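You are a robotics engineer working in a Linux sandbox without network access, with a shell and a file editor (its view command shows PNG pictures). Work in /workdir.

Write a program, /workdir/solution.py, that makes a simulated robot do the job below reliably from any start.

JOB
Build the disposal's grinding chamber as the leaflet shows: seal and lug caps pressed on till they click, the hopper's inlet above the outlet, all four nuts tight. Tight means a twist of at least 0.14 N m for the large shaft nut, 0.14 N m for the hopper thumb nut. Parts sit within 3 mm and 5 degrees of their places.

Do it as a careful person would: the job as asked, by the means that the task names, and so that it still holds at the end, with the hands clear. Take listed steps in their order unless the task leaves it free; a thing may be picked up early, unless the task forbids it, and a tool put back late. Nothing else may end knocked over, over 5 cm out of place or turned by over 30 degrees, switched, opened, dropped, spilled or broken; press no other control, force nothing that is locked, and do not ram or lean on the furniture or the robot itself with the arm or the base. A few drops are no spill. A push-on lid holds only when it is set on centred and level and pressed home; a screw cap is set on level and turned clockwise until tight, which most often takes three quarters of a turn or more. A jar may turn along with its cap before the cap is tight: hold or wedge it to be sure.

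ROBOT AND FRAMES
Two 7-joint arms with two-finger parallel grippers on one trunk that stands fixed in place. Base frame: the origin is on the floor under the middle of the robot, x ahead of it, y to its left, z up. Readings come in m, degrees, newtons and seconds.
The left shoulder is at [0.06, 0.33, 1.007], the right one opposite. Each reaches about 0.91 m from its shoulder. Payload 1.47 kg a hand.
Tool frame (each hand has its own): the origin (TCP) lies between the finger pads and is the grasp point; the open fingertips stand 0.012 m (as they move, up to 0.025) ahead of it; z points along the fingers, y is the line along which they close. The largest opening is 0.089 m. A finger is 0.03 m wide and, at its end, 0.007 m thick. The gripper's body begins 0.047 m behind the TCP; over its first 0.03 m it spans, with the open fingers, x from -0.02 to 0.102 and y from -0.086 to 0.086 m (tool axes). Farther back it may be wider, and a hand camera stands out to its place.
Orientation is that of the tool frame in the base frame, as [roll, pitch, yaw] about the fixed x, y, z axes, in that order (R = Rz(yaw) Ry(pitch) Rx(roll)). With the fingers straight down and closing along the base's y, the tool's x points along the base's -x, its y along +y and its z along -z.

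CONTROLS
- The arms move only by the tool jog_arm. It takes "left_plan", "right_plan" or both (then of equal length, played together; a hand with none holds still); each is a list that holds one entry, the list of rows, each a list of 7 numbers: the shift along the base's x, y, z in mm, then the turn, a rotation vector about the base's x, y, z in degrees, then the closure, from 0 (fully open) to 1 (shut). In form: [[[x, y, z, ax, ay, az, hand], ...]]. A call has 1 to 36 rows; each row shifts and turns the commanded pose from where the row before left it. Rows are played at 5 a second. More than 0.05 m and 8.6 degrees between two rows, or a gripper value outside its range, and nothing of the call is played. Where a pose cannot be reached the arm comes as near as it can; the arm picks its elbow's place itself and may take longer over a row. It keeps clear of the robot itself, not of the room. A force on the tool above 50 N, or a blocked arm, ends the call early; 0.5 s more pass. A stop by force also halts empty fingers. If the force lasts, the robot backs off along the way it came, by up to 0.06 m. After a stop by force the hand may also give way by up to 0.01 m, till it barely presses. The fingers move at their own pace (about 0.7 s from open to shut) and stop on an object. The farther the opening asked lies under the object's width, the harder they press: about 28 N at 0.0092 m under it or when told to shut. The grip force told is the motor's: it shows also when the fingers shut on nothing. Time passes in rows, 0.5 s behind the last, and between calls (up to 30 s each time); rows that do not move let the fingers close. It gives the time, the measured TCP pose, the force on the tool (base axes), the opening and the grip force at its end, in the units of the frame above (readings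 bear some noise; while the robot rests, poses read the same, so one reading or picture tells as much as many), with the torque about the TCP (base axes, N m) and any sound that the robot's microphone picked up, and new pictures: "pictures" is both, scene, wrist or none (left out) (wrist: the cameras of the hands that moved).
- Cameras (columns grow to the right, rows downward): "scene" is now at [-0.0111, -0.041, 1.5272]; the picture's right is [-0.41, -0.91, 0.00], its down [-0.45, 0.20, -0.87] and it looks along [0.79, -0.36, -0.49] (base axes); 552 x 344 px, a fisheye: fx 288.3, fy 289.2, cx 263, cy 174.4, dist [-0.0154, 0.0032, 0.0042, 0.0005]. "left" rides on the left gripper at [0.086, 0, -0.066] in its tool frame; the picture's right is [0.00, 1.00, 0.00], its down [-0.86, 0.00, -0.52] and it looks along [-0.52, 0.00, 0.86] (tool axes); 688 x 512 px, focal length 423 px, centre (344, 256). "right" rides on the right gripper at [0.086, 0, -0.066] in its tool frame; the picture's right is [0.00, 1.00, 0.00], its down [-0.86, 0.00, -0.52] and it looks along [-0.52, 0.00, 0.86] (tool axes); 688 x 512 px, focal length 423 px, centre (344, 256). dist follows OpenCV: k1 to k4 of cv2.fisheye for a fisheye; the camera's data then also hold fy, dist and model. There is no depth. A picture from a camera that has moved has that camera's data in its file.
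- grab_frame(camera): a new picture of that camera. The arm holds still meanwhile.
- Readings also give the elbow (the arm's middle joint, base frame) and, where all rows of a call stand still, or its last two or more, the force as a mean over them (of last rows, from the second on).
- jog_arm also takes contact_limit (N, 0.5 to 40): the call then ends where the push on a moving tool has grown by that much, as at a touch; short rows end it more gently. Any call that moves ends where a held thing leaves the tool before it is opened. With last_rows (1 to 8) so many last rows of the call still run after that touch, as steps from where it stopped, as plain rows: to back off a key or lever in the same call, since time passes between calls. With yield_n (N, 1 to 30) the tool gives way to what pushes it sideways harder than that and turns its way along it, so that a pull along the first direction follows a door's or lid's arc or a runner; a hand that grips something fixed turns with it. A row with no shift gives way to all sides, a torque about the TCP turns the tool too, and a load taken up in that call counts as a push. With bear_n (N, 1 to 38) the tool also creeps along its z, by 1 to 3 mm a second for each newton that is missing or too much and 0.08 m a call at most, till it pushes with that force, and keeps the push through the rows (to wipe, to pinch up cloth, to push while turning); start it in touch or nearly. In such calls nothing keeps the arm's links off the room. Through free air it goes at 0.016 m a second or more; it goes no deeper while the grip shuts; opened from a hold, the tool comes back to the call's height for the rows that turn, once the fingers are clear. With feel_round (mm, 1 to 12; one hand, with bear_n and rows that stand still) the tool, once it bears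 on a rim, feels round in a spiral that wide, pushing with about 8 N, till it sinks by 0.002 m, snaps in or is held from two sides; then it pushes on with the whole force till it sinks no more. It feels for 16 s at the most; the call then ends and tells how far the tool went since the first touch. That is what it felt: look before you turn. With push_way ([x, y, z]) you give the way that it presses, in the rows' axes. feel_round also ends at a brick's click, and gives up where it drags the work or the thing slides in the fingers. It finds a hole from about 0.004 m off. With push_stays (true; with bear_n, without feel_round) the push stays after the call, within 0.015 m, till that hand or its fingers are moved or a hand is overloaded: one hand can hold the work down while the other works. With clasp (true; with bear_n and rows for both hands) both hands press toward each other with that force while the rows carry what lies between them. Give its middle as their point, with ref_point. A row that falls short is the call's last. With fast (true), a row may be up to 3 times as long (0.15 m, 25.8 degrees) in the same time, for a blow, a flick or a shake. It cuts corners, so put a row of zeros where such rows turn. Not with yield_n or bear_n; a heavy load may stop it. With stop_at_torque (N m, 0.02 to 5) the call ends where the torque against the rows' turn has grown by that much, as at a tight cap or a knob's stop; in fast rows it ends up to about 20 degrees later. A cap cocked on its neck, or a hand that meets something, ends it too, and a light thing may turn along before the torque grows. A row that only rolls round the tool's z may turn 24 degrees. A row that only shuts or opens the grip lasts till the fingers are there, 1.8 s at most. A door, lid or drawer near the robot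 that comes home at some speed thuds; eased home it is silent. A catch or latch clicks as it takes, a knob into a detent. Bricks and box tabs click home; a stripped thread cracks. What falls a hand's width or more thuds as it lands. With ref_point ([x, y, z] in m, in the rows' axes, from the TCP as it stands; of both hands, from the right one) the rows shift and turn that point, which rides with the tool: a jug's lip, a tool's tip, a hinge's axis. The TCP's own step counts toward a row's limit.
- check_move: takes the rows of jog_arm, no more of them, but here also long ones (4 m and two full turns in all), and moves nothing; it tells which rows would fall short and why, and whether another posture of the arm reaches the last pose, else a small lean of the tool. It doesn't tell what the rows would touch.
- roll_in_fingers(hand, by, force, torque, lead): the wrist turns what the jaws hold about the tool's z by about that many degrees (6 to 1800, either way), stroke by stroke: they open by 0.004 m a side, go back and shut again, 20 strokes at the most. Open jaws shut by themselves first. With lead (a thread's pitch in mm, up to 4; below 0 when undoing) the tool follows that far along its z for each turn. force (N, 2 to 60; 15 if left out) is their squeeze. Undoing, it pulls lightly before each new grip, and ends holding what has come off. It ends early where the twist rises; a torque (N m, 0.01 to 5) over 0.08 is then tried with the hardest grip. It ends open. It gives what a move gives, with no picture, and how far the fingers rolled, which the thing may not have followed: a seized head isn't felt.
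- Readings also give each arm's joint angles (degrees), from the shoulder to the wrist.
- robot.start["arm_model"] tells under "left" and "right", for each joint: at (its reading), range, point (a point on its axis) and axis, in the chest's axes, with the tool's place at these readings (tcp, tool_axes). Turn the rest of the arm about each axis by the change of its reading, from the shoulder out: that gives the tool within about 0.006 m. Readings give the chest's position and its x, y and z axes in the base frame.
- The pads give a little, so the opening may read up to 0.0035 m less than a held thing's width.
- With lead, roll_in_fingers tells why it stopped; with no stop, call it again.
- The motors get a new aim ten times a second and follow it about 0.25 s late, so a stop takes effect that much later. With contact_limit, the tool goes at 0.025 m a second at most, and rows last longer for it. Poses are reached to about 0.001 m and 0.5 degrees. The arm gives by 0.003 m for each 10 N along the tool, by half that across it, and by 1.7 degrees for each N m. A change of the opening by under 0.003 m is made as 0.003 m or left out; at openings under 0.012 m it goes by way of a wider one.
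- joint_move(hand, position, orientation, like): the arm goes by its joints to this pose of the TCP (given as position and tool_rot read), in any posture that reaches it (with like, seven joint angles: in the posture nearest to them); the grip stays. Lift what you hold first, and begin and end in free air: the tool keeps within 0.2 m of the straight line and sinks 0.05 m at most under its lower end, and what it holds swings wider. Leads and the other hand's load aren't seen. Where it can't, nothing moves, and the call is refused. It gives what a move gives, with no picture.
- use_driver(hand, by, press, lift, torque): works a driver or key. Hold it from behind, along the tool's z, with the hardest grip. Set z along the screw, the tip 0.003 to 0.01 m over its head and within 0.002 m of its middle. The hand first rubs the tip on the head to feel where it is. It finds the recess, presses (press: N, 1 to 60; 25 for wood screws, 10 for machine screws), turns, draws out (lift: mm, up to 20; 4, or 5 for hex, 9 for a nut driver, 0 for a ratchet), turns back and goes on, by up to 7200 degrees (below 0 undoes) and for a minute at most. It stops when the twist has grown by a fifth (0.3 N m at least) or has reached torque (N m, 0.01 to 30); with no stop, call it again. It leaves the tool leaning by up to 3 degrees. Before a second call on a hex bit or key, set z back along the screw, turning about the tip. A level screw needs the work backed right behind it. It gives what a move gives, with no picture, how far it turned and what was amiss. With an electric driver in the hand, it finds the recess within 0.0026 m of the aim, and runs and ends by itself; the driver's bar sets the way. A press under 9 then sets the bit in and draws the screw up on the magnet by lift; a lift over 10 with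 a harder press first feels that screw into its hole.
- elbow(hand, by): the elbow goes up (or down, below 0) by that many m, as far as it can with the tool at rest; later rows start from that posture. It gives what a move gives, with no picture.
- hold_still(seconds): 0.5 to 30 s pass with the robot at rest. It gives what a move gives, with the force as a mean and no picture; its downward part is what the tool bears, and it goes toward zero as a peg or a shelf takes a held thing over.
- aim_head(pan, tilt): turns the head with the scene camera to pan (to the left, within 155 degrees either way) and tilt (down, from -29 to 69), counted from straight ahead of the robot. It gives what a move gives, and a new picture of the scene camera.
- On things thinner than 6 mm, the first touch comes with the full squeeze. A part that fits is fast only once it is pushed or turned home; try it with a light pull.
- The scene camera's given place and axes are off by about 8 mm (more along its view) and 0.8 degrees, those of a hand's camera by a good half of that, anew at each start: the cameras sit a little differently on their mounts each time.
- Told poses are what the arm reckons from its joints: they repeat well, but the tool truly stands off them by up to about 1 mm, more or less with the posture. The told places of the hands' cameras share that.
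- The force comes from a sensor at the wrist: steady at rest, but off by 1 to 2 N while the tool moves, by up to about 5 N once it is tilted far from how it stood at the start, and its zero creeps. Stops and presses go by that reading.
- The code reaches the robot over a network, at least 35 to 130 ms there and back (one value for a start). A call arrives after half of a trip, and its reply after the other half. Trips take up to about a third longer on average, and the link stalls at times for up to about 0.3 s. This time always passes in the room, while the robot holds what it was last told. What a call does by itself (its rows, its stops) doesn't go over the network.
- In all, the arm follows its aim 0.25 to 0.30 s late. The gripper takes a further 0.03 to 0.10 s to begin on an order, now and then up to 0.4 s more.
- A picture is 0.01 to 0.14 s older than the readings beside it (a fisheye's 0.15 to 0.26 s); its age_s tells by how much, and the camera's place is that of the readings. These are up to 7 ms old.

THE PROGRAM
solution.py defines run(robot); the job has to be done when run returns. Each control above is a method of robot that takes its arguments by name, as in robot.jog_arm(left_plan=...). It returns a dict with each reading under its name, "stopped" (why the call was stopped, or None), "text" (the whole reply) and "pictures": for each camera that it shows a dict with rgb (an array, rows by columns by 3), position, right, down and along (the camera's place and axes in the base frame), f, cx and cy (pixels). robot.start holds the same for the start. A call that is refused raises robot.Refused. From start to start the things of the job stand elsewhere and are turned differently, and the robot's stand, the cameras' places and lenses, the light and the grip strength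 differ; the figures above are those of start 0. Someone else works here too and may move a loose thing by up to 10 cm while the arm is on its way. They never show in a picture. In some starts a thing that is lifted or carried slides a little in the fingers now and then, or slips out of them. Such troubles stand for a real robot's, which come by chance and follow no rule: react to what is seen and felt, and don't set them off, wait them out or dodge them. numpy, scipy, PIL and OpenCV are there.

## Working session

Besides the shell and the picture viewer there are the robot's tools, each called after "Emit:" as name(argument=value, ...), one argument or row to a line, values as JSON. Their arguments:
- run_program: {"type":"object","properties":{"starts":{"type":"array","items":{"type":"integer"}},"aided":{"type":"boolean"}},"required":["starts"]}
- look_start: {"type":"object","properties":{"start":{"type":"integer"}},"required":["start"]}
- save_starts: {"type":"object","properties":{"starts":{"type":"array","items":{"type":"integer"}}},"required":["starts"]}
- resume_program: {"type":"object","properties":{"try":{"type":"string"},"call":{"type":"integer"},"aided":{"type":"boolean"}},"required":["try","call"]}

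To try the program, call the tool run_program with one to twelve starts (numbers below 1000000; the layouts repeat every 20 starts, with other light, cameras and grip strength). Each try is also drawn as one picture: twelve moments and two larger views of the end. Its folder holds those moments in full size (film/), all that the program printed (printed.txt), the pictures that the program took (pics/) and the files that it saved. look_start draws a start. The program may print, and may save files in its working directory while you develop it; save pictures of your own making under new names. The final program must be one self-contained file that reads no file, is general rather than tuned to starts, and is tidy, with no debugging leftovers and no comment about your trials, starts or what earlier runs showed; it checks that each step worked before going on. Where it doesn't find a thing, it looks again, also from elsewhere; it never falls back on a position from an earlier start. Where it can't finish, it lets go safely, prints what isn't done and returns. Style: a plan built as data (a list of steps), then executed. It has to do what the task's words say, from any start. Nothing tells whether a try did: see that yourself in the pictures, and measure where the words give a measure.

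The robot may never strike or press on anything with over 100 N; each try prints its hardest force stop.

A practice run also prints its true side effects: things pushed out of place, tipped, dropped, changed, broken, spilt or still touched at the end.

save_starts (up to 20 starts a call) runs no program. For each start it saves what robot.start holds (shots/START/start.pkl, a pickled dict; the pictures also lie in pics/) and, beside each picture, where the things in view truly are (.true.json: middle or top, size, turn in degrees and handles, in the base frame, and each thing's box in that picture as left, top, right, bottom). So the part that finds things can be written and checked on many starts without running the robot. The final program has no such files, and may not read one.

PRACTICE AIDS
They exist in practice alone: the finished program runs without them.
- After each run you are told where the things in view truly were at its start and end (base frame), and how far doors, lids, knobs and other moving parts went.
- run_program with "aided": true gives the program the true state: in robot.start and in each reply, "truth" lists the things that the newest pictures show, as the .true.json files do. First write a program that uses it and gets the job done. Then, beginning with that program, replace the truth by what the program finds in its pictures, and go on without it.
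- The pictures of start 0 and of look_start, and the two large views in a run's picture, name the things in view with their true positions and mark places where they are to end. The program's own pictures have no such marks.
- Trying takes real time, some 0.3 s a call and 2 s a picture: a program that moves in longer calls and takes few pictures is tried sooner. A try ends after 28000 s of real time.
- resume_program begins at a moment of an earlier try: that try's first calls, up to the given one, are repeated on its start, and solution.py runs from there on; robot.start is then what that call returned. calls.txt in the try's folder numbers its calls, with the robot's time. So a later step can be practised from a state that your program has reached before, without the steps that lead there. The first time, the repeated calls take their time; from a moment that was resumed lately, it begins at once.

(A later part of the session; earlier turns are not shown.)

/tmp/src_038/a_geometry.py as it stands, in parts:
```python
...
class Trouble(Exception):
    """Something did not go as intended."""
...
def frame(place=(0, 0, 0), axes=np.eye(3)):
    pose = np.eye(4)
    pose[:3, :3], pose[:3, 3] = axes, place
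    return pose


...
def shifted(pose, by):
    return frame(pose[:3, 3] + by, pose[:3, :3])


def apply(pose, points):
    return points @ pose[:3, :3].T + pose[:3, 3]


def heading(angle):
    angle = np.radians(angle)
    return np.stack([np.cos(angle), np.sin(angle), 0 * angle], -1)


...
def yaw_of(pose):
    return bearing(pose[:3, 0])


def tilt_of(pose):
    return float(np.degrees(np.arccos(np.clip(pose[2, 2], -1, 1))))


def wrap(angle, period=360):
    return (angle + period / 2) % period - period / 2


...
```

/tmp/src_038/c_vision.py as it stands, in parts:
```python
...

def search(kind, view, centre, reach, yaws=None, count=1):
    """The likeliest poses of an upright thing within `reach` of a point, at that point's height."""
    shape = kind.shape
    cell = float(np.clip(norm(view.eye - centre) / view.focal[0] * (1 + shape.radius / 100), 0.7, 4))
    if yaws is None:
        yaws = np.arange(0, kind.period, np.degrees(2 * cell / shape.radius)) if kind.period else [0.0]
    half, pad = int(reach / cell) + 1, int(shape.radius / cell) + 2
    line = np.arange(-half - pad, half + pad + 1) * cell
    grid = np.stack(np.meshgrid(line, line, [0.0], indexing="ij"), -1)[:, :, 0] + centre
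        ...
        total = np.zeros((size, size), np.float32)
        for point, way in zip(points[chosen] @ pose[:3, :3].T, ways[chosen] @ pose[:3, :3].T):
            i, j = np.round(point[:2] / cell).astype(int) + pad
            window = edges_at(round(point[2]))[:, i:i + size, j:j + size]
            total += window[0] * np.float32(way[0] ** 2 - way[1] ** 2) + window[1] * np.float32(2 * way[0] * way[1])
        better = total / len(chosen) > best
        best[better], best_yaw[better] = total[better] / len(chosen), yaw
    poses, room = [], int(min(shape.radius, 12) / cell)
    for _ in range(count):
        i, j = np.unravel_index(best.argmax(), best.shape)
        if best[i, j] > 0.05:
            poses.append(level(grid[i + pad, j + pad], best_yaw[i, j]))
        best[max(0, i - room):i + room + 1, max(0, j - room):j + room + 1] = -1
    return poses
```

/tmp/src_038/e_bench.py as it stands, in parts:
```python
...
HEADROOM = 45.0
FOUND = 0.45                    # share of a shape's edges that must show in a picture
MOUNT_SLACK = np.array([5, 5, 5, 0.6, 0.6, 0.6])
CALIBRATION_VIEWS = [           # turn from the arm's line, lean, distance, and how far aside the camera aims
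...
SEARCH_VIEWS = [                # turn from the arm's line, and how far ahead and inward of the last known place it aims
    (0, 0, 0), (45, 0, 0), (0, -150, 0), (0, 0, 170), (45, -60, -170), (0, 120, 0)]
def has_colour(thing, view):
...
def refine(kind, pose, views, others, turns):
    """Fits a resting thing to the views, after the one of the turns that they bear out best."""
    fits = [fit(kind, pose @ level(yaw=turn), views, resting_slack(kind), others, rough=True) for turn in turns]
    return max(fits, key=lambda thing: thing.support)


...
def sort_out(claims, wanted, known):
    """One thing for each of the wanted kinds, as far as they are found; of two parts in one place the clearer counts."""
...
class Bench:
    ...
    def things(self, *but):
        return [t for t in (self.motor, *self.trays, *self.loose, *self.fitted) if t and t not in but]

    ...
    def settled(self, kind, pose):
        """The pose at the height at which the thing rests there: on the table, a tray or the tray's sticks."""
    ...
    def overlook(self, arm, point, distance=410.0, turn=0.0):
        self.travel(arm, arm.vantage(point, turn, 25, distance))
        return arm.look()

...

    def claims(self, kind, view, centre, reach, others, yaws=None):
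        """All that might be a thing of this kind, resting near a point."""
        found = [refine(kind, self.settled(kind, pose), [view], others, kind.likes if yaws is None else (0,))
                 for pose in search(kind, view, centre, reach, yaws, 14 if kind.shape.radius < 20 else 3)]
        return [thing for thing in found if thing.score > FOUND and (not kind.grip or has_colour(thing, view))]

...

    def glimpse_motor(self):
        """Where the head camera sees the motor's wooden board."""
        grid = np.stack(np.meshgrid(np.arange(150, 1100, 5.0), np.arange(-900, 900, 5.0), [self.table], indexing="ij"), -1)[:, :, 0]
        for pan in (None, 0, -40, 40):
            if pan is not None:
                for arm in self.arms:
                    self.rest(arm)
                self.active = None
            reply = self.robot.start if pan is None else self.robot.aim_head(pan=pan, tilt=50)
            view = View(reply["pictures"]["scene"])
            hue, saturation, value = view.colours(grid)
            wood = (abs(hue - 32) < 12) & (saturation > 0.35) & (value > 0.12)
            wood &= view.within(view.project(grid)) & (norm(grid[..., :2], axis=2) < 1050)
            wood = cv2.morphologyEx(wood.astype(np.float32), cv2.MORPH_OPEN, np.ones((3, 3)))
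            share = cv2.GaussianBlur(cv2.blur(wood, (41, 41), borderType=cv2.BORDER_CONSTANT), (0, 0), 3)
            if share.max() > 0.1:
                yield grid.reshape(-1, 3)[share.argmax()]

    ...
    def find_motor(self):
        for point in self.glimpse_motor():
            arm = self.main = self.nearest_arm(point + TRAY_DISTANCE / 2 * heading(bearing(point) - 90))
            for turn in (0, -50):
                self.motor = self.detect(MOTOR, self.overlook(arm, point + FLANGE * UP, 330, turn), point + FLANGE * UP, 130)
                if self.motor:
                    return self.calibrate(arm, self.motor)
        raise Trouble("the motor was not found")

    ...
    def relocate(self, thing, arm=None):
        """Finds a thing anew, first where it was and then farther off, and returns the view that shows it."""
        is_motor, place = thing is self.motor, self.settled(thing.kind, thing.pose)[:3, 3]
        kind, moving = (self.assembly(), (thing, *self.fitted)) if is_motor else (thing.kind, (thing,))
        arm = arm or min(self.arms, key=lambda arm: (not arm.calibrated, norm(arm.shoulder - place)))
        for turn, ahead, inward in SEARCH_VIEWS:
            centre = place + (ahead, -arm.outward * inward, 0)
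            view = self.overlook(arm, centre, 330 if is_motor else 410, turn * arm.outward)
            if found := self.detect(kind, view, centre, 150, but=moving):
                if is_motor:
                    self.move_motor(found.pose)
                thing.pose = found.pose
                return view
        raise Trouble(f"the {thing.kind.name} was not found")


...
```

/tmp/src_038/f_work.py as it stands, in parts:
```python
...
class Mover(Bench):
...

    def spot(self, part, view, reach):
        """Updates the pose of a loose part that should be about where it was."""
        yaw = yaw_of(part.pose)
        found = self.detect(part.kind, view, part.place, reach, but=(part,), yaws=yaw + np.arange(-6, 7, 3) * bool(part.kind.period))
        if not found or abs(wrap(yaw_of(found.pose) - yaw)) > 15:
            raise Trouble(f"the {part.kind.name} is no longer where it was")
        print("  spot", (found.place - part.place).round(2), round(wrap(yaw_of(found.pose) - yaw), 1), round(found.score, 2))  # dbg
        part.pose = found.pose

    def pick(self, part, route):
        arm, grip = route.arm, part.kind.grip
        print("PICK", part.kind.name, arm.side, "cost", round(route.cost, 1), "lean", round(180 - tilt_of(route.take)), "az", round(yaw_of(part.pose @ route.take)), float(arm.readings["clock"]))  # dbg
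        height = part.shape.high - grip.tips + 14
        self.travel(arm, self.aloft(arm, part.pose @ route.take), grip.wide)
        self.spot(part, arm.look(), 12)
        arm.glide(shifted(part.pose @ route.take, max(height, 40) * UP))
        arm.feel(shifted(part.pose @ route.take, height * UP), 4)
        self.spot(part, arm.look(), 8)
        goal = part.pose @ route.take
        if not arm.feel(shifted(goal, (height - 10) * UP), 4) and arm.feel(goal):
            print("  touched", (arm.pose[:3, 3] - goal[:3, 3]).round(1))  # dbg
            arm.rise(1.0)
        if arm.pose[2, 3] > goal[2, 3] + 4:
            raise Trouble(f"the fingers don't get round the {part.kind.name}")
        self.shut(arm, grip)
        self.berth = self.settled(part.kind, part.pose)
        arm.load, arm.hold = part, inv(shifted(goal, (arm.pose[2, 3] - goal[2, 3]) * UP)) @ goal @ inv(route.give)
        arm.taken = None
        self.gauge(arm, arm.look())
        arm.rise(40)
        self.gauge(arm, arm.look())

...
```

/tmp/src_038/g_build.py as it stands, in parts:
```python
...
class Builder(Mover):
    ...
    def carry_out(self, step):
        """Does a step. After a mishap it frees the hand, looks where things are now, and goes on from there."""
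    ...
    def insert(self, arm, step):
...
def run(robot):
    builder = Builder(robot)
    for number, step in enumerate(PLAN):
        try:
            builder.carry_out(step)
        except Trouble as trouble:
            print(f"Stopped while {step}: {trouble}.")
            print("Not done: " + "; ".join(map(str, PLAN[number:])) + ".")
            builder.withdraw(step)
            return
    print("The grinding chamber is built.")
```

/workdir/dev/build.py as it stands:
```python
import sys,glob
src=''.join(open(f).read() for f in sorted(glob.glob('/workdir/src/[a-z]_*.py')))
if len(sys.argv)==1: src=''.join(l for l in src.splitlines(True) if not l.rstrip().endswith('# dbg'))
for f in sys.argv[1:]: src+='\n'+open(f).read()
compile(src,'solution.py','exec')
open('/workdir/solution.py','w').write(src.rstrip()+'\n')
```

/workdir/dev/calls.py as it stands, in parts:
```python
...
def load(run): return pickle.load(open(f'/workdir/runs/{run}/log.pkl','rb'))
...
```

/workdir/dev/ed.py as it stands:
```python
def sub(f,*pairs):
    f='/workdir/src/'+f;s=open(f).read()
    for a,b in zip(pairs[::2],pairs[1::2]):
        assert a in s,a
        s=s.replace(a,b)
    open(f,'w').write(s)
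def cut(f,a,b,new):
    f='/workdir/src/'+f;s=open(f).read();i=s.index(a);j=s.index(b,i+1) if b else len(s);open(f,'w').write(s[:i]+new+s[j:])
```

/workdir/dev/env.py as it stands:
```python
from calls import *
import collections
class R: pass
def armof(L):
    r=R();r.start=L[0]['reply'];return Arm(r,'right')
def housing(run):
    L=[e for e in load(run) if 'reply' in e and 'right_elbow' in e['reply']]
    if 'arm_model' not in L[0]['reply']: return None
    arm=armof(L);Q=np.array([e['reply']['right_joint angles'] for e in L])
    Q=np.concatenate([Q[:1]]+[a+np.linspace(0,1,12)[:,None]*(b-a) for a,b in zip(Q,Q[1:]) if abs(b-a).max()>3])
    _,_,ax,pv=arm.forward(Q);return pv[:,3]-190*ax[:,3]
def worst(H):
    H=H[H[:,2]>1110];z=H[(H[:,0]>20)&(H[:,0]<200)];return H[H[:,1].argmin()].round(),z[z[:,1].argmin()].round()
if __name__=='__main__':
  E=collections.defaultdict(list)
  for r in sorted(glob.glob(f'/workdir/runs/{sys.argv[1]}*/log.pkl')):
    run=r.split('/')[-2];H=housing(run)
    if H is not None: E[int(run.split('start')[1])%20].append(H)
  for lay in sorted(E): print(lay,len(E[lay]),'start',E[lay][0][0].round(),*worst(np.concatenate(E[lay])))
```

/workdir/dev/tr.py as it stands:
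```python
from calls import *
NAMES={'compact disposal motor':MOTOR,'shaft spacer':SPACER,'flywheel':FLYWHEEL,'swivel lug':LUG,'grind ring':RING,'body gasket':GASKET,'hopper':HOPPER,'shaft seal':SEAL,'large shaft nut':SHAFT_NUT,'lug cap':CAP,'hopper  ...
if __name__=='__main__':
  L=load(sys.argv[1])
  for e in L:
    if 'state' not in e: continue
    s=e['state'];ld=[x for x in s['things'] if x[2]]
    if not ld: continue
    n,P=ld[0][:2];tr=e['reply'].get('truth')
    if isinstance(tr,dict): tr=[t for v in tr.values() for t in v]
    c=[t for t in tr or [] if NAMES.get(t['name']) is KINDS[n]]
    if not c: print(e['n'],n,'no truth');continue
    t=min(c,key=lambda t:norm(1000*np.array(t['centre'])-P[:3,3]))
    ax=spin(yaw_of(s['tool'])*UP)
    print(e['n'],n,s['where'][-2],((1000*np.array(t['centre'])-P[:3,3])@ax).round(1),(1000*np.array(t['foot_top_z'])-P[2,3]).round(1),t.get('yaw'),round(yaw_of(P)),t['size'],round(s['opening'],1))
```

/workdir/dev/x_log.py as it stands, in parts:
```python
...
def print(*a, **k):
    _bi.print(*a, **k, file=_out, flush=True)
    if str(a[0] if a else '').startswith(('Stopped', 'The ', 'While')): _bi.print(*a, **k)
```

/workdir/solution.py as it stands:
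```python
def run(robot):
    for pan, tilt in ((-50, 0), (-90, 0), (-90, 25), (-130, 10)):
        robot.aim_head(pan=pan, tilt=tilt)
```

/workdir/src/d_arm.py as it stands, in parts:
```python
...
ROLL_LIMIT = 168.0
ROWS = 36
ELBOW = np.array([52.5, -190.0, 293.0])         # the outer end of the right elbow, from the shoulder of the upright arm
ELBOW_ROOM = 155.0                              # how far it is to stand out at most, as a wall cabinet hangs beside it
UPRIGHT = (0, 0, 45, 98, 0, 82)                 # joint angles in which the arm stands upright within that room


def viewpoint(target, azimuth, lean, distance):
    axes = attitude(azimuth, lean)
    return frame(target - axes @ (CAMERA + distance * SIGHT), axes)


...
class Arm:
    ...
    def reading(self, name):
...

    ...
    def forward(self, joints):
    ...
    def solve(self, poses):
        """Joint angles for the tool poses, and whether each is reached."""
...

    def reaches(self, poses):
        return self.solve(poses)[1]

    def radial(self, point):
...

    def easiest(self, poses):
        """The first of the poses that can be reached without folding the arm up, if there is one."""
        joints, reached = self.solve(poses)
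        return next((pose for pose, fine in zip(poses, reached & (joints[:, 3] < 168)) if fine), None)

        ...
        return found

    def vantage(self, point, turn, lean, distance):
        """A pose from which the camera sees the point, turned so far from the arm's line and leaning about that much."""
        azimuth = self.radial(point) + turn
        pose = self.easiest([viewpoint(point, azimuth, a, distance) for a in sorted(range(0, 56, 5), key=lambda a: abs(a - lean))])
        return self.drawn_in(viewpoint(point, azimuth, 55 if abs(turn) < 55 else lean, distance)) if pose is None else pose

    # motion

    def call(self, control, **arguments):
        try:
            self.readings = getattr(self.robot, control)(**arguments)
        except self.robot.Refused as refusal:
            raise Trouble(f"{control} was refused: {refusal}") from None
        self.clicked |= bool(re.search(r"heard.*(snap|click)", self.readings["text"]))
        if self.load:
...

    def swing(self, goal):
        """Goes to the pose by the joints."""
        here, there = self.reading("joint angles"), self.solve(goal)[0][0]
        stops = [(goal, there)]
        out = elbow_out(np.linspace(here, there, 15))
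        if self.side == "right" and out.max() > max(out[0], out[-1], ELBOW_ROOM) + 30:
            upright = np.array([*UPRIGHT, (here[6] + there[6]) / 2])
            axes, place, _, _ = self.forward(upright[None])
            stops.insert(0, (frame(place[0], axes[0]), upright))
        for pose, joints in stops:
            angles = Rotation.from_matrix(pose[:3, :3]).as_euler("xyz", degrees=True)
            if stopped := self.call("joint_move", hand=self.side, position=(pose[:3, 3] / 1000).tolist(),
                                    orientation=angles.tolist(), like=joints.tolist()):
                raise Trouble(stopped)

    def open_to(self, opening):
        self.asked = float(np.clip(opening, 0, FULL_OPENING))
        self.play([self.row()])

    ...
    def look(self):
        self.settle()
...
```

```bash
cd /workdir/dev; python3 - <<'E'
from ed import sub,cut
sub('e_bench.py','''FOUND = 0.45                    # share of a shape's edges that must show in a picture
''','''FOUND, SURE = 0.45, 0.58        # shares of a shape's edges in a picture: for a find, and for a small thing to be beyond doubt
''')
cut('e_bench.py','    def claims','    def glimpse_motor','''    def claims(self, kind, view, centre, reach, others):
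        """All that might be a thing of this kind, resting near a point."""
        found = [refine(kind, self.settled(kind, pose), [view], others, kind.likes) for pose in search(kind, view, centre, reach)]
        return [thing for thing in found if thing.score > FOUND and (not kind.grip or has_colour(thing, view))]

    def detect(self, kind, view, centre, reach, others):
        """The clearest thing of a kind near a point that is none of the others, if there is one."""
        return next(iter(sort_out(self.claims(kind, view, centre, reach, others), [kind], others)), None)

    def spot(self, part, view, reach, others):
        """Updates the pose of a loose part from a close view, and tells whether it is still about where it was."""
        kind, yaw = part.kind, yaw_of(part.pose)
        poses = search(kind, view, part.place, reach, yaw + np.arange(-6, 7, 3) * bool(kind.period))
        for seen in sort_out([refine(kind, self.settled(kind, pose), [view], others, (0,)) for pose in poses], [kind], others):
            print("  spot", (seen.place - part.place).round(2), round(wrap(yaw_of(seen.pose) - yaw), 1), round(seen.score, 2))  # dbg
            if (kind.big or seen.score > SURE) and abs(wrap(yaw_of(seen.pose) - yaw)) < 15:
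                part.pose = seen.pose
                return True
        return False

''')
sub('e_bench.py','point + FLANGE * UP, 130)','point + FLANGE * UP, 130, [])',
'''        for turn, ahead, inward in SEARCH_VIEWS:
''','''        others = self.things(*moving)
        for turn, ahead, inward in SEARCH_VIEWS:
''',
'''            if found := self.detect(kind, view, centre, 150, but=moving):
''','''            found = self.detect(kind, view, centre, 150, others)
            print("  search", turn, ahead, inward, found and ((found.place - place).round(), round(found.score, 2)))  # dbg
            if found and (kind.big or found.score > SURE or self.spot(found, self.overlook(arm, found.place, 240), 8, others)):
''')
sub('c_vision.py','yaws=None, count=1):','yaws=None):','''    for _ in range(count):
''','''    for _ in range(3 if kind.big else 14):
''')
cut('f_work.py','    def spot','    def pick','''    def aim(self, arm, part, reach):
        if not self.spot(part, arm.look(), reach, self.things(part)):
            raise Trouble(f"the {part.kind.name} is no longer where it was")

''')
sub('f_work.py','self.spot(part, arm.look(), 12)','self.aim(arm, part, 12)','self.spot(part, arm.look(), 8)','self.aim(arm, part, 8)')
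E
grep -n 'search(' ../src/*.py
```

```text
../src/c_vision.py:125:def search(kind, view, centre, reach, yaws=None):
../src/d_arm.py:135:        self.clicked |= bool(re.search(r"heard.*(snap|click)", self.readings["text"]))
../src/e_bench.py:139:        found = [refine(kind, self.settled(kind, pose), [view], others, kind.likes) for pose in search(kind, view, centre, reach)]
../src/e_bench.py:149:        poses = search(kind, view, part.place, reach, yaw + np.arange(-6, 7, 3) * bool(kind.period))
../src/e_bench.py:253:    places = np.array([(search(kind, view, thing.place, 25, [yaw]) or [thing.pose])[0][:3, 3] for view in views])
../src/g_build.py:188:        starts = [thing.pose @ level(yaw=turn) for turn in turns] + search(thing.kind, view, thing.place, 6, [yaw_of(thing.pose)])
```

```bash
cd /workdir/dev; python3 - <<'E'
from ed import sub,cut
sub('g_build.py','search(thing.kind, view, thing.place, 6, [yaw_of(thing.pose)])','search(thing.kind, view, thing.place, 6, [yaw_of(thing.pose)])[:1]')
E
cd ../runs; for r in 038_start106 038_start116 035_start68 038_start117; do echo == $r; grep -B12 -A10 'does not click' $r/out.txt | cut -c1-120 | grep -v -E 'spot|grip|PICK'; done; grep -h -A0 'press ' 038_start10[149]/out.txt
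```

```text
== 038_start106
  firm [0. 0. 0.] 0.0 0.75
  firm [-0.4 -0.  -0. ] 0.1 0.81
  firm [-0.1 -0.1 -0. ] 0.2 0.81
  track flywheel [-0.3  0.   0.2] 0.1 0.91
  down [1.4 0.7 3.2] 1
  press 0 False 4.9 4
  press 5 False 2.4 3
  press 10 False -1.0 5
While fitting a lug cap: it does not click.
  track flywheel [ 0.1 -0.1 -0.2] -0.6 0.89
  CONFIRM  [ 0.1 -0.3  2. ] 0.0  0.64
  track flywheel [-0.1 -0.3 -0.4] -0.0 0.92
  press 0 True 1.2 3
  track flywheel [ 0.2  0.3 -0.1] -1.1 0.93
  CONFIRM  [ 0.  -0.1  0.1] 0.0  0.9
== 038_start116
  firm [0. 0. 0.] 0.0 0.76
  firm [0.4 0.1 0. ] 0.0 0.77
  firm [-0.   0.6 -0. ] 0.0 0.94
  track flywheel [0.1 0.1 0.1] -0.0 0.88
  down [-0.1  0.8  3.6] 2
  again [0.7 0.9 3.5] 2
  press 0 False 4.7 2
  press 5 False -0.4 4
  press 10 False -0.5 4
While fitting a lug cap: it does not click.
  track flywheel [-0.1 -0.1 -0.1] -1.3 0.91
  CONFIRM  [0.1 0.2 2.8] 0.0  0.66
  track flywheel [-0.1  0.5 -0.2] -0.1 0.88
  press 0 True 2.2 2
  track flywheel [ 0.2  0.  -0.2] 1.0 0.87
  CONFIRM  [0.1 0.2 0.1] -0.0  0.88
== 035_start68
  touched [-0.1  0.2  0.6]
  firm [0. 0. 0.] 0.0 0.82
  firm [ 0.4 -0.2  0. ] 0.0 0.89
  firm [ 0.5 -0.8 -0. ] 1.4 0.7
  track flywheel [ 0.2 -0.2  0.1] -0.0 0.83
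  down [ 0.4 -0.1  3. ] 2
  press 0 False -0.4 3
  press 5 False -0.6 3
  press 10 False -1.3 4
While fitting a lug cap: it does not click.
  track flywheel [ 0.1 -0.6  0.3] -1.4 0.63
  CONFIRM  [ 0.3 -0.7  1.4] 0.0  0.74
  track flywheel [2.5 1.3 1. ] -0.8 0.94
  press 0 True 1.0 2
  track flywheel [0.2 0.  0.2] -2.3 0.94
  CONFIRM  [ 0.  -0.2  0.3] 0.0  0.93
== 038_start117
  firm [0. 0. 0.] 0.0 0.78
  firm [-0.4 -0.1 -0. ] 0.1 0.86
  firm [ 0.7 -0.3  0. ] 0.2 0.86
  track flywheel [ 0.1 -0.   0.5] -0.0 0.87
  down [ 0.2 -0.1  3.1] 1
  press 0 False 3.2 2
  press 5 False -0.8 3
  press 10 False -0.8 3
While fitting a lug cap: it does not click.
  track flywheel [-0.5  0.5  0.2] -0.0 0.83
  CONFIRM  [-0.   0.3  3.4] 0.0  0.58
  track flywheel [ 0.1 -0.  -0.3] 0.2 0.85
  press 0 True 2.8 2
  track flywheel [-0.3  0.  -0. ] 0.4 0.88
  CONFIRM  [ 0.   0.1 -0.2] 0.0  0.84
  press 0 True 9.8 4
--
  press 0 True -1.0 2
--
  press 0 True -0.4 3
--
  press 0 True 9.2 1
--
  press 0 True -1.2 3
--
  press 0 True -0.1 3
--
  press 0 True 10.0 1
--
  press 0 True -1.1 2
--
  press 0 True 0.1 3
```

```bash
cd /workdir/dev; python3 build.py x_log.py; cat o.sh; cat sl.py
```

```text
# compact output of a run
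grep -v "spot\|^Not done\|  grip" /workdir/runs/$1/out.txt | sed 's/\[ */[/g; s/  */ /g; s/ \]/]/g; s/stopped in row [0-9]* ([a-z]* hand)://; s/; the commanded.*//; s/CONFIRM/OK/; s/PICK //; s/ cost / c/' | awk '{printf "%s%s", (/^ /?";":"\n"), $0}' | cut -c1-${2:-700}; echo
from tr import *
def tool(o,h): return frame(1000*np.array(o[h+'_position']),Rotation.from_euler('xyz',o[h+'_tool_rot'],degrees=True).as_matrix())
def truth(o):
    tr=o.get('truth')
    return [t for v in tr.values() for t in v] if isinstance(tr,dict) else tr or []
if __name__=='__main__':
 for r in sorted(glob.glob('/workdir/runs/%s_*/log.pkl'%sys.argv[1])):
  run=r.split('/')[-2];L=load(run);first=None;clock=0;out=[];N=0
  for e in L:
    if 'reply' in e and 'left the tool' in (e['reply'].get('stopped') or ''): out.append(f"LEFT {first and first[0].split()[-1]}@{e['n']}+{e['reply']['clock']-(first[2] if first else 0):.0f}s")
    clock=e.get('reply',{}).get('clock',clock)
    if 'state' not in e: continue
    s=e['state'];ld=[x for x in s['things'] if x[2]]
    if not ld: first=None;continue
    n,P=ld[0][:2];c=[t for t in truth(e['reply']) if NAMES.get(t['name']) is KINDS[n]]
    if not c: continue
    t=min(c,key=lambda t:norm(1000*np.array(t['centre'])-P[:3,3]));p=apply(inv(s['tool']),1000*np.array(t['centre']))
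    if not first: first=(n,p,clock);N+=1;seen=p
    elif norm(p-seen)>1.9 and s['opening']>2: out.append(f"{n.split()[-1]}@{e['n']}{s['where'][-2][:3]}{(p-seen).round().astype(int).tolist()}t{t.get('tilt')}");seen=p
  print(run,N,*out)
```

Emit:
run_program(
  starts=[137,121],
)

```text
start 137: the program ran to its end; ended at 1324 s after 658 calls; force stops 0; side effects: none; picture: runs/043_start137/film.png
truly, at the start (base frame, m): compact disposal motor middle [0.683, -0.035, 0.825], turned 86.0 degrees; shaft spacer middle [0.61, -0.313, 0.749], turned -88.0 degrees; flywheel middle [0.832, -0.395, 0.754], turned -88.0 degrees; swivel lug middle [0.665, -0.258, 0.748], turned -88.0 degrees; swivel lug middle [0.668, -0.314, 0.748], turned -88.0 degrees; grind ring middle [0.822, -0.273, 0.762], turned -88.0 degrees; body gasket middle [0.684, 0.271, 0.756], turned -91.0 degrees; hopper middle [0.836, 0.215, 0.796], turned -91.0 degrees; shaft seal middle [0.607, -0.257, 0.748], turned -88.0 degrees; large shaft nut middle [0.612, -0.369, 0.75], turned -88.0 degrees; lug cap middle [0.67, -0.366, 0.749], turned -88.0 degrees; lug cap middle [0.673, -0.422, 0.749], turned -88.0 degrees; hopper thumb nut middle [0.615, -0.425, 0.75], turned -88.0 degrees; hopper thumb nut middle [0.726, -0.308, 0.75], turned -88.0 degrees; hopper thumb nut middle [0.728, -0.364, 0.75], turned -88.0 degrees
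truly, at the end (base frame, m): compact disposal motor middle [0.686, -0.033, 0.825], turned 85.0 degrees; flywheel middle [0.687, -0.034, 0.89], turned -95.0 degrees; swivel lug middle [0.691, 0.001, 0.889], turned 85.0 degrees; grind ring middle [0.687, -0.034, 0.879], turned -3.0 degrees; hopper middle [0.68, -0.034, 0.922], turned 85.0 degrees; large shaft nut middle [0.687, -0.033, 0.907], turned 18.0 degrees; lug cap middle [0.69, -0.003, 0.899], turned 14.0 degrees
The grinding chamber is built.

start 121: the program ran to its end; ended at 470 s after 260 calls; force stops 0; side effects: none; picture: runs/043_start121/film.png
truly, at the start (base frame, m): compact disposal motor middle [0.447, -0.023, 0.825], turned -93.0 degrees; shaft spacer middle [0.288, -0.282, 0.749], turned -90.0 degrees; flywheel middle [0.506, -0.375, 0.754], turned -90.0 degrees; swivel lug middle [0.347, -0.229, 0.748], turned -90.0 degrees; swivel lug middle [0.346, -0.285, 0.748], turned -90.0 degrees; grind ring middle [0.502, -0.253, 0.762], turned -90.0 degrees; body gasket middle [0.375, 0.305, 0.756], turned -92.0 degrees; hopper middle [0.525, 0.246, 0.796], turned -92.0 degrees; shaft seal middle [0.289, -0.226, 0.748], turned -90.0 degrees; large shaft nut middle [0.288, -0.338, 0.75], turned -90.0 degrees; lug cap middle [0.346, -0.338, 0.749], turned -90.0 degrees; lug cap middle [0.346, -0.394, 0.749], turned -90.0 degrees; hopper thumb nut middle [0.288, -0.394, 0.75], turned -90.0 degrees; hopper thumb nut middle [0.404, -0.282, 0.75], turned -90.0 degrees; hopper thumb nut middle [0.404, -0.338, 0.75], turned -90.0 degrees; flywheel tray middle [0.406, -0.31, 0.745], turned -90.0 degrees
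truly, at the end (base frame, m): compact disposal motor middle [0.447, -0.023, 0.825], turned -93.0 degrees; shaft spacer middle [0.445, -0.023, 0.875], turned -49.0 degrees; flywheel middle [0.506, -0.375, 0.754], turned -90.0 degrees; swivel lug middle [0.347, -0.229, 0.748], turned -90.0 degrees; swivel lug middle [0.346, -0.285, 0.748], turned -90.0 degrees; grind ring middle [0.502, -0.253, 0.762], turned -90.0 degrees; body gasket middle [0.375, 0.305, 0.756], turned -92.0 degrees; hopper middle [0.525, 0.246, 0.796], turned -92.0 degrees; shaft seal middle [0.445, -0.023, 0.866], turned -50.0 degrees; large shaft nut middle [0.288, -0.338, 0.75], turned -90.0 degrees; lug cap middle [0.346, -0.338, 0.749], turned -90.0 degrees; lug cap middle [0.346, -0.394, 0.749], turned -90.0 degrees; hopper thumb nut middle [0.288, -0.394, 0.75], turned -90.0 degrees; hopper thumb nut middle [0.404, -0.338, 0.75], turned -90.0 degrees; flywheel tray middle [0.406, -0.31, 0.745], turned -90.0 degrees; hopper tray middle [0.463, 0.267, 0.746], turned -92.0 degrees
While fitting a flywheel: stopped in row 7 (right hand): the arm was blocked (forearm on something outside); the commanded pose is now the measured one.
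While fitting a flywheel: stopped in row 8 (right hand): the arm was blocked (forearm on something outside); the commanded pose is now the measured one.
While fitting a flywheel: stopped in row 8 (right hand): the arm was blocked (forearm on something outside); the commanded pose is now the measured one.
While fitting a flywheel: stopped in row 8 (right hand): the arm was blocked (forearm on something outside); the commanded pose is now the measured one.
While fitting a flywheel: stopped in row 8 (right hand): the arm was blocked (forearm on something outside); the commanded pose is now the measured one.
While fitting a flywheel: stopped in row 8 (right hand): the arm was blocked (forearm on something outside); the commanded pose is now the measured one.
While fitting a flywheel: stopped in row 8 (right hand): the arm was blocked (forearm on something outside); the commanded pose is now the measured one.
While fitting a flywheel: stopped in row 8 (right hand): the arm was blocked (forearm on something outside); the commanded pose is now the measured one.
Stopped while fitting a flywheel: it went wrong too often.
```

```bash
cd /workdir/dev; export OMP_NUM_THREADS=1; cat > t22.py <<'E'
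from env import *
run=sys.argv[1];a,b=map(int,sys.argv[2:4])
L=load(run);arm=armof([e for e in L if 'reply' in e])
for e in L:
    if 'reply' not in e or not a<=e['n']<=b or e['name'] in('hold_still','grab_frame'): continue
    o=e['reply'];q=np.array([o['right_joint angles']]);_,p,ax,pv=arm.forward(q)
    print(e['n'],e['name'][:5],q[0].round(),'like',np.round(e['args']['like']) if 'like' in e['args'] else '','tcp',p[0].round(),'el',pv[0,3].round(),'ho',(pv[0,3]-190*ax[0,3]).round(),'wr',pv[0,5].round(),(o['stopped'] or '')[30:80])
E
grep -n 'blocked' ../runs/043_start121/calls.txt | head -2 | cut -c1-200; grep -o '#6@[0-9]*' ../runs/043_start121/out.txt; n=$(grep -o '#6@[0-9]*' ../runs/043_start121/out.txt | cut -d@ -f2); python3 t22.py 043_start121 $((n-22)) $((n+14)); python3 env.py 043
```

```text
#6@150
129 jog_a [ -6. -25.  26. 175.  23.  30.  -3.] like  tcp [ 288. -281.  782.] el [ -18. -298. 1292.] ho [  36. -477. 1327.] wr [ 213. -279. 1029.] 
130 jog_a [ -7. -21.  27. 176.  23.  24.  -2.] like  tcp [ 288. -281.  770.] el [   1. -299. 1297.] ho [  61. -477. 1328.] wr [ 211. -278. 1016.] 
131 jog_a [ -7. -21.  27. 176.  23.  24.  -2.] like  tcp [ 288. -281.  770.] el [   1. -299. 1297.] ho [  61. -477. 1328.] wr [ 211. -278. 1016.] 
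135 jog_a [ -7. -35.  26. 175.  23.  39.  -3.] like  tcp [ 287. -282.  810.] el [ -64. -291. 1275.] ho [ -17. -468. 1323.] wr [ 210. -277. 1056.] 
138 jog_a [-10. -54.  17. 154.  14.  79.  -3.] like  tcp [ 288. -282.  983.] el [-141. -278. 1221.] ho [-141. -463. 1265.] wr [ 211. -278. 1230.] 
139 joint [ 3.  0. 42. 98.  0. 82. -3.] like [ 0.  0. 45. 98.  0. 82. -3.] tcp [ 398.    9. 1081.] el [  97. -293. 1300.] ho [ 232. -427. 1300.] wr [ 345.  -45. 1328.] 
140 joint [ 34.   1.   5. 114.   0.  62.  -3.] like [ 38.   1.   0. 114.   0.  62.  -3.] tcp [445. -24. 983.] el [ 106. -294. 1299.] ho [ 224. -442. 1298.] wr [ 375.  -80. 1225.] 
141 jog_a [ 34.   3.   5. 118.  -0.  55.  -3.] like  tcp [445. -24. 945.] el [ 114. -289. 1297.] ho [ 232. -437. 1296.] wr [ 374.  -81. 1186.] 
144 jog_a [ 34.   3.   5. 118.  -0.  55.  -2.] like  tcp [445. -24. 940.] el [ 115. -288. 1296.] ho [ 233. -437. 1295.] wr [ 374.  -81. 1182.] 
145 jog_a [ 33.   4.   5. 120.  -0.  52.  -3.] like  tcp [445. -24. 922.] el [ 120. -285. 1295.] ho [ 238. -433. 1294.] wr [ 375.  -81. 1164.] : the force on the tool changed by as much as was 
146 jog_a [ 33.   6.   5. 122.  -0.  48.  -3.] like  tcp [445. -24. 897.] el [ 128. -279. 1292.] ho [ 247. -428. 1290.] wr [ 375.  -82. 1139.] 
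147 jog_a [ 33.   6.   5. 122.  -0.  48.  -3.] like  tcp [445. -24. 897.] el [ 128. -279. 1292.] ho [ 247. -428. 1290.] wr [ 375.  -82. 1139.] 
148 jog_a [ 33.   4.   5. 120.  -0.  52.  -3.] like  tcp [444. -23. 924.] el [ 119. -285. 1295.] ho [ 238. -434. 1294.] wr [ 374.  -81. 1166.] 
151 jog_a [ 33.   1.   6. 114.   0.  61.  -3.] like  tcp [444. -24. 981.] el [ 105. -294. 1299.] ho [ 223. -443. 1299.] wr [ 374.  -81. 1223.] 
152 joint [ 104.   12. -114.  119.   12.   66.  -75.] like [ 109.   10. -118.  119.    9.   65.  -73.] tcp [ 506. -375.  981.] el [  97. -280. 1298.] ho [  64. -463. 1334.] wr [ 433. -354. 1228.] 
153 jog_a [ 104.   12. -114.  119.   12.   66.  -75.] like  tcp [ 506. -375.  981.] el [  97. -280. 1298.] ho [  64. -463. 1334.] wr [ 433. -354. 1228.] 
156 jog_a [ 111.   -8. -116.  129.  -11.   48.  -58.] like  tcp [ 507. -378.  873.] el [ 127. -374. 1294.] ho [ 110. -561. 1269.] wr [ 432. -379. 1120.]  the arm was blocked (forearm on something outside
158 jog_a [ 111.   -8. -116.  129.  -11.   48.  -58.] like  tcp [ 507. -377.  872.] el [ 127. -374. 1293.] ho [ 110. -562. 1268.] wr [ 432. -379. 1120.] 
159 jog_a [ 108.    9. -117.  119.    8.   66.  -72.] like  tcp [ 507. -377.  980.] el [  97. -293. 1300.] ho [  67. -479. 1327.] wr [ 434. -359. 1228.] 
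160 joint [ 35.   0.  10.  98.   0.  82. -43.] like [  0.   0.  45.  98.   0.  82. -43.] tcp [ 397.    9. 1082.] el [  97. -292. 1300.] ho [ 232. -427. 1300.] wr [ 344.  -45. 1329.] 
161 joint [  8. -29.  25. 129.  18.  53. -14.] like [  7. -29.  26. 129.  19.  53. -14.] tcp [ 408.  -53. 1094.] el [ -41. -321. 1287.] ho [  52. -482. 1325.] wr [ 263. -146. 1287.] 
164 joint [-20. -35.  12. 141.  11.  48.  -8.] like [-19. -35.  11. 142.  10.  48.  -8.] tcp [ 460. -371. 1059.] el [ -55. -278. 1277.] ho [ -89. -463. 1298.] wr [ 289. -343. 1251.] 
1 1 start [ -75. -346. 1333.] [ 119. -571. 1258.] [ 119. -571. 1258.]
17 1 start [ -65. -325. 1337.] [  31. -518. 1305.] [  31. -518. 1305.]
```

View /workdir/runs/043_start121/film.png

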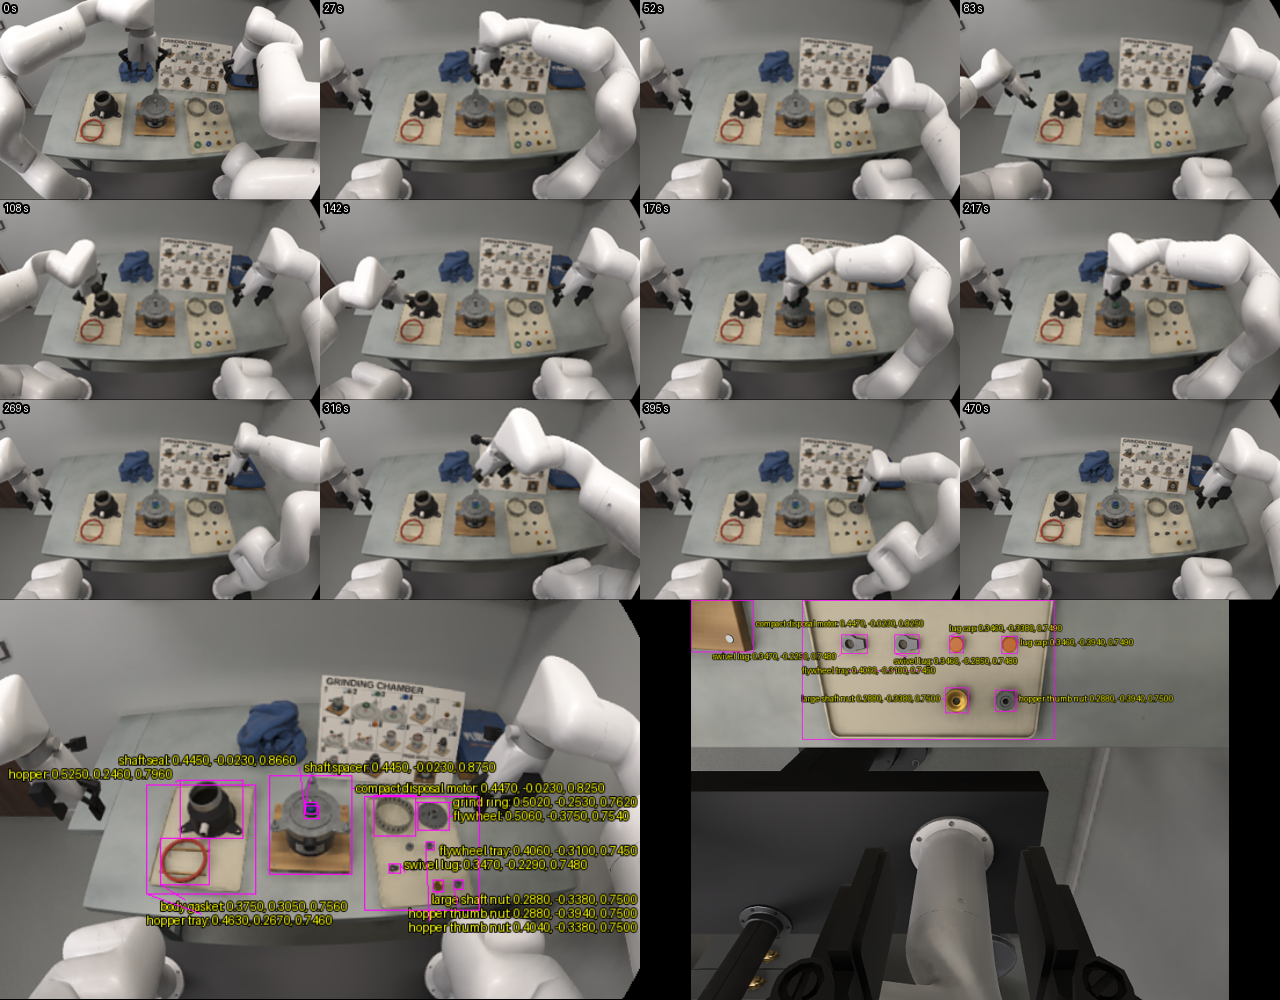

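```bash
cd /workdir/dev; export OMP_NUM_THREADS=1; cp ../src/d_arm.py /tmp/d_arm_tuck.py; cp /tmp/src_038/d_arm.py ../src/d_arm.py; python3 - <<'E'
from ed import sub,cut
sub('d_arm.py','''ROWS = 36
''','''ROWS = 36
ELBOW = np.array([52.5, -190.0, 293.0])         # the outer end of the right elbow, from the shoulder of the upright arm
ELBOW_ROOM = 172.0                              # how far it should stand out at most, as a wall cabinet hangs beside it
UPRIGHT = (0, 0, 45, 98, 0, 82)                 # joint angles in which the arm stands upright within that room
''','''    def reaches(self''','''    def crowding(self, joints):
        """By how much the elbow stands out beyond its room."""
        out = -Rotation.from_euler("ZYZ", joints[:, :3], degrees=True).apply(ELBOW)[:, 1]
        return (out - ELBOW_ROOM).clip(0) * (self.side == "right")

    def reaches(self''')
cut('d_arm.py','    def easiest','    # motion','''    def easiest(self, poses, costs, elbow_cost=0.0):
        """The cheapest of the poses that can be reached without folding the arm up, if there is one."""
        joints, reached = self.solve(poses)
        costs = np.where(reached & (joints[:, 3] < 168), costs + elbow_cost * self.crowding(joints), np.inf)
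        return poses[costs.argmin()] if np.isfinite(costs).any() else None

    def drawn_in(self, pose):
        """The pose, or the nearest one toward or away from the shoulder that can be reached."""
        outward, shifts = heading(self.radial(pose[:3, 3])), np.arange(-300, 200, 10)
        if (found := self.easiest([shifted(pose, by * outward) for by in shifts], abs(shifts))) is None:
            raise Trouble(f"the {self.side} arm can't get there")
        return found

    def vantage(self, point, turn, lean, distance):
        """A pose from which the camera sees the point, turned so far from the arm's line and leaning about that much."""
        azimuth, leans = self.radial(point) + turn, np.arange(0, 56, 5)
        pose = self.easiest([viewpoint(point, azimuth, a, distance) for a in leans], abs(leans - lean), 0.8)
        return self.drawn_in(viewpoint(point, azimuth, 55 if abs(turn) < 55 else lean, distance)) if pose is None else pose

''')
cut('d_arm.py','    def swing','    def open_to','''    def swing(self, goal):
        """Goes to the pose by the joints, by way of the upright posture if the elbow would stand out too far on the direct way."""
        here, there = self.reading("joint angles"), self.solve(goal)[0][0]
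        stops, crowding = [(goal, there)], self.crowding(np.linspace(here, there, 15))
        if crowding.max() > max(crowding[0], crowding[-1]) + 8:
            upright = np.array([*UPRIGHT, (here[6] + there[6]) / 2])
            axes, place, _, _ = self.forward(upright[None])
            stops.insert(0, (frame(place[0], axes[0]), upright))
        for pose, joints in stops:
            angles = Rotation.from_matrix(pose[:3, :3]).as_euler("xyz", degrees=True)
            if stopped := self.call("joint_move", hand=self.side, position=(pose[:3, 3] / 1000).tolist(),
                                    orientation=angles.tolist(), like=joints.tolist()):
                raise Trouble(stopped)

''')
E
H=512 python3 mock.py 0 1 2 6 8 9 17 19 2>&1 | grep -v '^$' | sed -e 's/seal:r0\/0 spacer:r0\/0//' -e 's/lug:r0\/. //g' -e 's/cap:r0\/. //g' | cut -c1-300 | awk '/^==/{n=0} {if(n++<4 || /elbow/)print}'
cat > t23.py <<'E'
"""elbow room of the survey and search views, and of the moves between them"""
from lib import *
class R: pass
r=R();r.start=pickle.load(open('/workdir/shots/17/start.pkl','rb'));arm=Arm(r,'right')
for x in (410,600,650,700,730,780):
  for y in (-335,-420):
    p=np.array([x,y,740.]);out=[]
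    for turn,dist,bey in SURVEY_VIEWS: out.append((p+bey*heading(arm.radial(p)),-turn,dist))
    for turn,a,i in SEARCH_VIEWS: out.append((p+(a,i,0),-turn,410))
    P=[arm.vantage(c,t,25,d) for c,t,d in out];q=arm.solve(P)[0]
    print(x,y,' '.join('%d/%d'%(180-tilt_of(T)+.5,c) for T,c in zip(P,arm.crowding(q))))
E
python3 t23.py
```

```text
== 0 [ 666. -132.] -97 [  18. -281.] [ 15. 295.] DRAW [-40.  -1.   0.] 8.0; seal:r0/0 
  HOUSE [ 130. -517. 1298.] 24 [  7.  -5.  12. 110.   2.  49.  -1.] [ 10.   5. -12. 109.   1.  66.  36.] [[581.0, -148.0, 1095.0], [557.0, -343.0, 981.0]]
  HOUSE [ 130. -517. 1298.] 0 [ 10.   5. -12. 109.   1.  66.  36.] [ 45.  29. -35.  80.  17.  76.   1.] [[557.0, -343.0, 982.0], [626.0, -132.0, 982.0]]spacer:r0/0 
  HOUSE [ 120. -520. 1299.] 24 [ 45.  29. -35.  81.  17.  75.   1.] [  9.   7. -17. 107.   2.  67.  14.] [[626.0, -132.0, 980.0], [564.0, -398.0, 980.0]]
== 1 [446. -23.] -93 [ -40. -287.] [ 18. 289.]  flywheel:r0/2 
  HOUSE [  85. -518. 1305.] 22 [ 48.   4. -10. 110.   1.  66.  -4.] [-17.  -5.  11. 120.   1.  65. -66.] [[446.0, -23.0, 981.0], [506.0, -374.0, 981.0]]
  HOUSE [  84. -517. 1305.] 2 [-18.  -5.  12. 119.   1.  66. -67.] [ 47.   4.  -9. 109.   1.  67. -19.] [[506.0, -374.0, 987.0], [446.0, -23.0, 987.0]]nut:r0/1 ~114 ring:r0/1 gasket:l0/6 hopper:l0/6 nut:r0/7 ~72 nut:r0/2 ~68 nut:r0/6 ~48 7 s elbow -521 ups 17
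== 2 [672.   6.] -89 [   8. -306.] [ 33. 257.] DRAW [-86. -51.  -0.] 8.0;  flywheel:r5/7 nut:r0/1 
  HOUSE [ 139. -514. 1298.] 24 [ 57.  29. -35.  82.  11.  74.  81.] [ 14.   6. -16. 107.   2.  67.  22.] [[584.0, -43.0, 982.0], [565.0, -339.0, 981.0]]
  HOUSE [ 138. -514. 1298.] 0 [ 14.   6. -15. 107.   2.  67.  22.] [ 54.  29. -35.  81.  17.  76. -55.] [[565.0, -339.0, 984.0], [585.0, -45.0, 984.0]]~114 ring:r0/2 gasket:l0/6 hopper:l5/11 nut:r0/1 ~68 nut:r0/5 ~68 nut:r0/7 
  HOUSE [ 121. -520. 1299.] 24 [ 42.   9. -21.  94.   3.  78. 104.] [  9.   7. -18.  96.   2.  77.  15.] [[541.0, -125.0, 1044.0], [571.0, -395.0, 1044.0]]
  HOUSE [ 121. -520. 1299.] 0 [  9.   7. -18.  95.   2.  78.  15.] [ 42.   9. -21.  93.   3.  78. 104.] [[571.0, -395.0, 1047.0], [541.0, -125.0, 1047.0]]~68 RETURN [86.2 50.8  0. ] -89.0;    lean right 59 7 3.0; 7 s elbow -520 ups 4
== 6 [ 518. -473.] -54 [-177. -202.] [246. 154.] seal:r0/0 
  HOUSE [  60. -529. 1299.] 24 [-62. -31.  20. 141.  11.  68.  -4.] [-14.   1.  -4. 113.   0.  66.   7.] [[316.0, -532.0, 982.0], [518.0, -473.0, 982.0]]spacer:r0/0 
  HOUSE [  61. -529. 1299.] 0 [-14.   1.  -4. 113.   0.  65.   7.] [-71. -31.  20. 142.  11.  68. -14.] [[518.0, -473.0, 980.0], [277.0, -572.0, 980.0]]
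  HOUSE [  60. -529. 1299.] 24 [-72. -31.  20. 141.  11.  69. -14.] [-14.   1.  -3. 113.   0.  66.   7.] [[277.0, -572.0, 983.0], [518.0, -473.0, 983.0]]flywheel:r0/0 
  HOUSE [  62. -528. 1300.] 0 [ -7.   9. -22.  94.   3.  78.  23.] [-36. -52.  20. 137.  16.  93. -23.] [[527.0, -564.0, 1044.0], [300.0, -340.0, 1070.0]]5 s elbow -551 ups 7
== 8 [453.  -6.] -92 [ -22. -321.] [ -8. 270.]  flywheel:r0/2 
  HOUSE [  98. -526. 1299.] 24 [ 56.   7. -18. 106.   2.  67.  10.] [ -2.   2.  -6. 112.   0.  66. -68.] [[453.0, -6.0, 981.0], [540.0, -395.0, 981.0]]
  HOUSE [  97. -526. 1299.] 0 [ -3.   2.  -5. 111.   0.  67. -68.] [ 56.   7. -17. 106.   2.  68. -20.] [[540.0, -395.0, 987.0], [453.0, -6.0, 987.0]]nut:r0/1 ~114 ring:r0/1 gasket:l0/6 hopper:l0/6 nut:r0/0 ~68 nut:r0/9 ~72 nut:r0/6 ~44 6 s elbow -526 ups 19
== 9 [ 732. -107.] -85 [ -10. -320.] [  4. 264.] DRAW [-113.  -19.    0.] 8.0;  flywheel:r20/23 nut:r0/1 ~114 ring:r0/3 gasket:l0/7 hopper:l15/21 nut:r0/3 ~72 nut:r0/5 
  HOUSE [ 244. -514. 1245.] 0 [  0.  50. -35.  33.  27. 101.   5.] [  55.   24.  -35.   77.   13.   83. -138.] [[703.0, -451.0, 1047.0], [565.0, -51.0, 1047.0]]~68 nut:r0/2 ~68 RETURN [113.4  19.3   0. ] -85.0;    lean left 59 16 8.0; 7 s elbow -514 ups 4
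== 17 [684. -34.] 86 [  44. -301.] [ 89. 268.] DRAW [-84. -32.   0.] 8.0;  flywheel:r15/20 nut:r0/1 ~114 ring:r5/8 gasket:l0/6 hopper:l20/26 hopper:l5/15 nut:r0/8 ~48 nut:r0/4 ~72 nut:r0/6 ~72 RETURN [83.9 32.5  0. ] 86.0;    lean right 61 13 1.0; 13 s elbow -496 ups 5
== 19 [ 632. -129.] -77 [ -14. -292.] [ 21. 293.] DRAW [-15.   1.   0.] 8.0; seal:r0/0 
  HOUSE [  82. -514. 1308.] 24 [  4.  -6.  16. 112.   3.  49.  -2.] [-14.  -6.  13. 121.   1.  65.   1.] [[572.0, -144.0, 1095.0], [504.0, -332.0, 981.0]]
  HOUSE [ 117. -519. 1300.] 4 [-14.  -6.  14. 121.   1.  65.   1.] [ 46.  27. -35.  83.  16.  75.  -3.] [[504.0, -332.0, 982.0], [617.0, -128.0, 982.0]]spacer:r0/0 
  HOUSE [ 108. -524. 1298.] 19 [ 47.  27. -35.  83.  16.  74.  -3.] [-20.  -5.  12. 120.   1.  65.   9.] [[617.0, -128.0, 980.0], [502.0, -388.0, 980.0]]
  HOUSE [  75. -529. 1299.] 6 [-26.  -2.   5. 106.   0.  76.  11.] [ 39.  14. -31.  88.   7.  80.  77.] [[498.0, -500.0, 1047.0], [590.0, -216.0, 1047.0]]~72 8 s elbow -529 ups 7
410 -335 25/0 10/0 25/0 25/0 15/0 15/0 25/0 25/0 25/0 15/0 25/0 25/0 25/0
410 -420 25/0 15/0 25/0 25/0 20/0 20/0 25/0 25/0 25/0 15/0 25/0 25/0 25/0
600 -335 25/0 25/0 15/0 25/3 25/0 25/0 20/0 25/0 25/3 25/0 25/0 25/0 20/0
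600 -420 25/0 25/0 15/0 30/0 25/0 25/0 20/0 25/0 30/0 25/0 25/0 30/0 20/0
650 -335 30/0 25/0 25/0 25/0 25/7 25/0 25/0 30/0 25/0 25/0 25/0 35/0 25/0
650 -420 30/0 25/1 25/3 20/1 25/16 25/0 25/0 30/0 20/1 25/0 30/0 15/9 25/0
700 -335 20/0 15/2 25/0 25/0 25/0 25/0 25/0 20/0 25/0 25/0 25/0 20/5 25/0
700 -420 20/0 10/0 25/0 25/0 25/2 25/0 25/0 20/0 25/0 25/0 25/2 25/7 25/0
730 -335 25/0 20/0 25/0 25/0 25/0 25/0 25/0 25/0 25/0 25/0 25/0 25/0 25/0
730 -420 25/5 15/0 25/0 25/0 25/0 25/0 25/0 25/5 25/0 25/0 25/0 25/0 25/0
780 -335 25/0 25/0 25/0 25/0 25/0 30/0 25/0 25/0 25/0 25/0 25/0 25/0 30/0
780 -420 25/0 25/0 25/0 25/0 25/0 30/0 30/0 25/0 25/0 25/1 25/0 25/0 30/0
```

```bash
cd /workdir/dev; python3 - <<'E'
from ed import sub
sub('g_build.py','''            builder.carry_out(step)
        except Trouble as trouble:''','''            builder.carry_out(step)
        except Exception as trouble:''')
E
python3 build.py x_log.py; rm -rf /tmp/src_044; cp -r ../src /tmp/src_044
```

```text
(no output)
```

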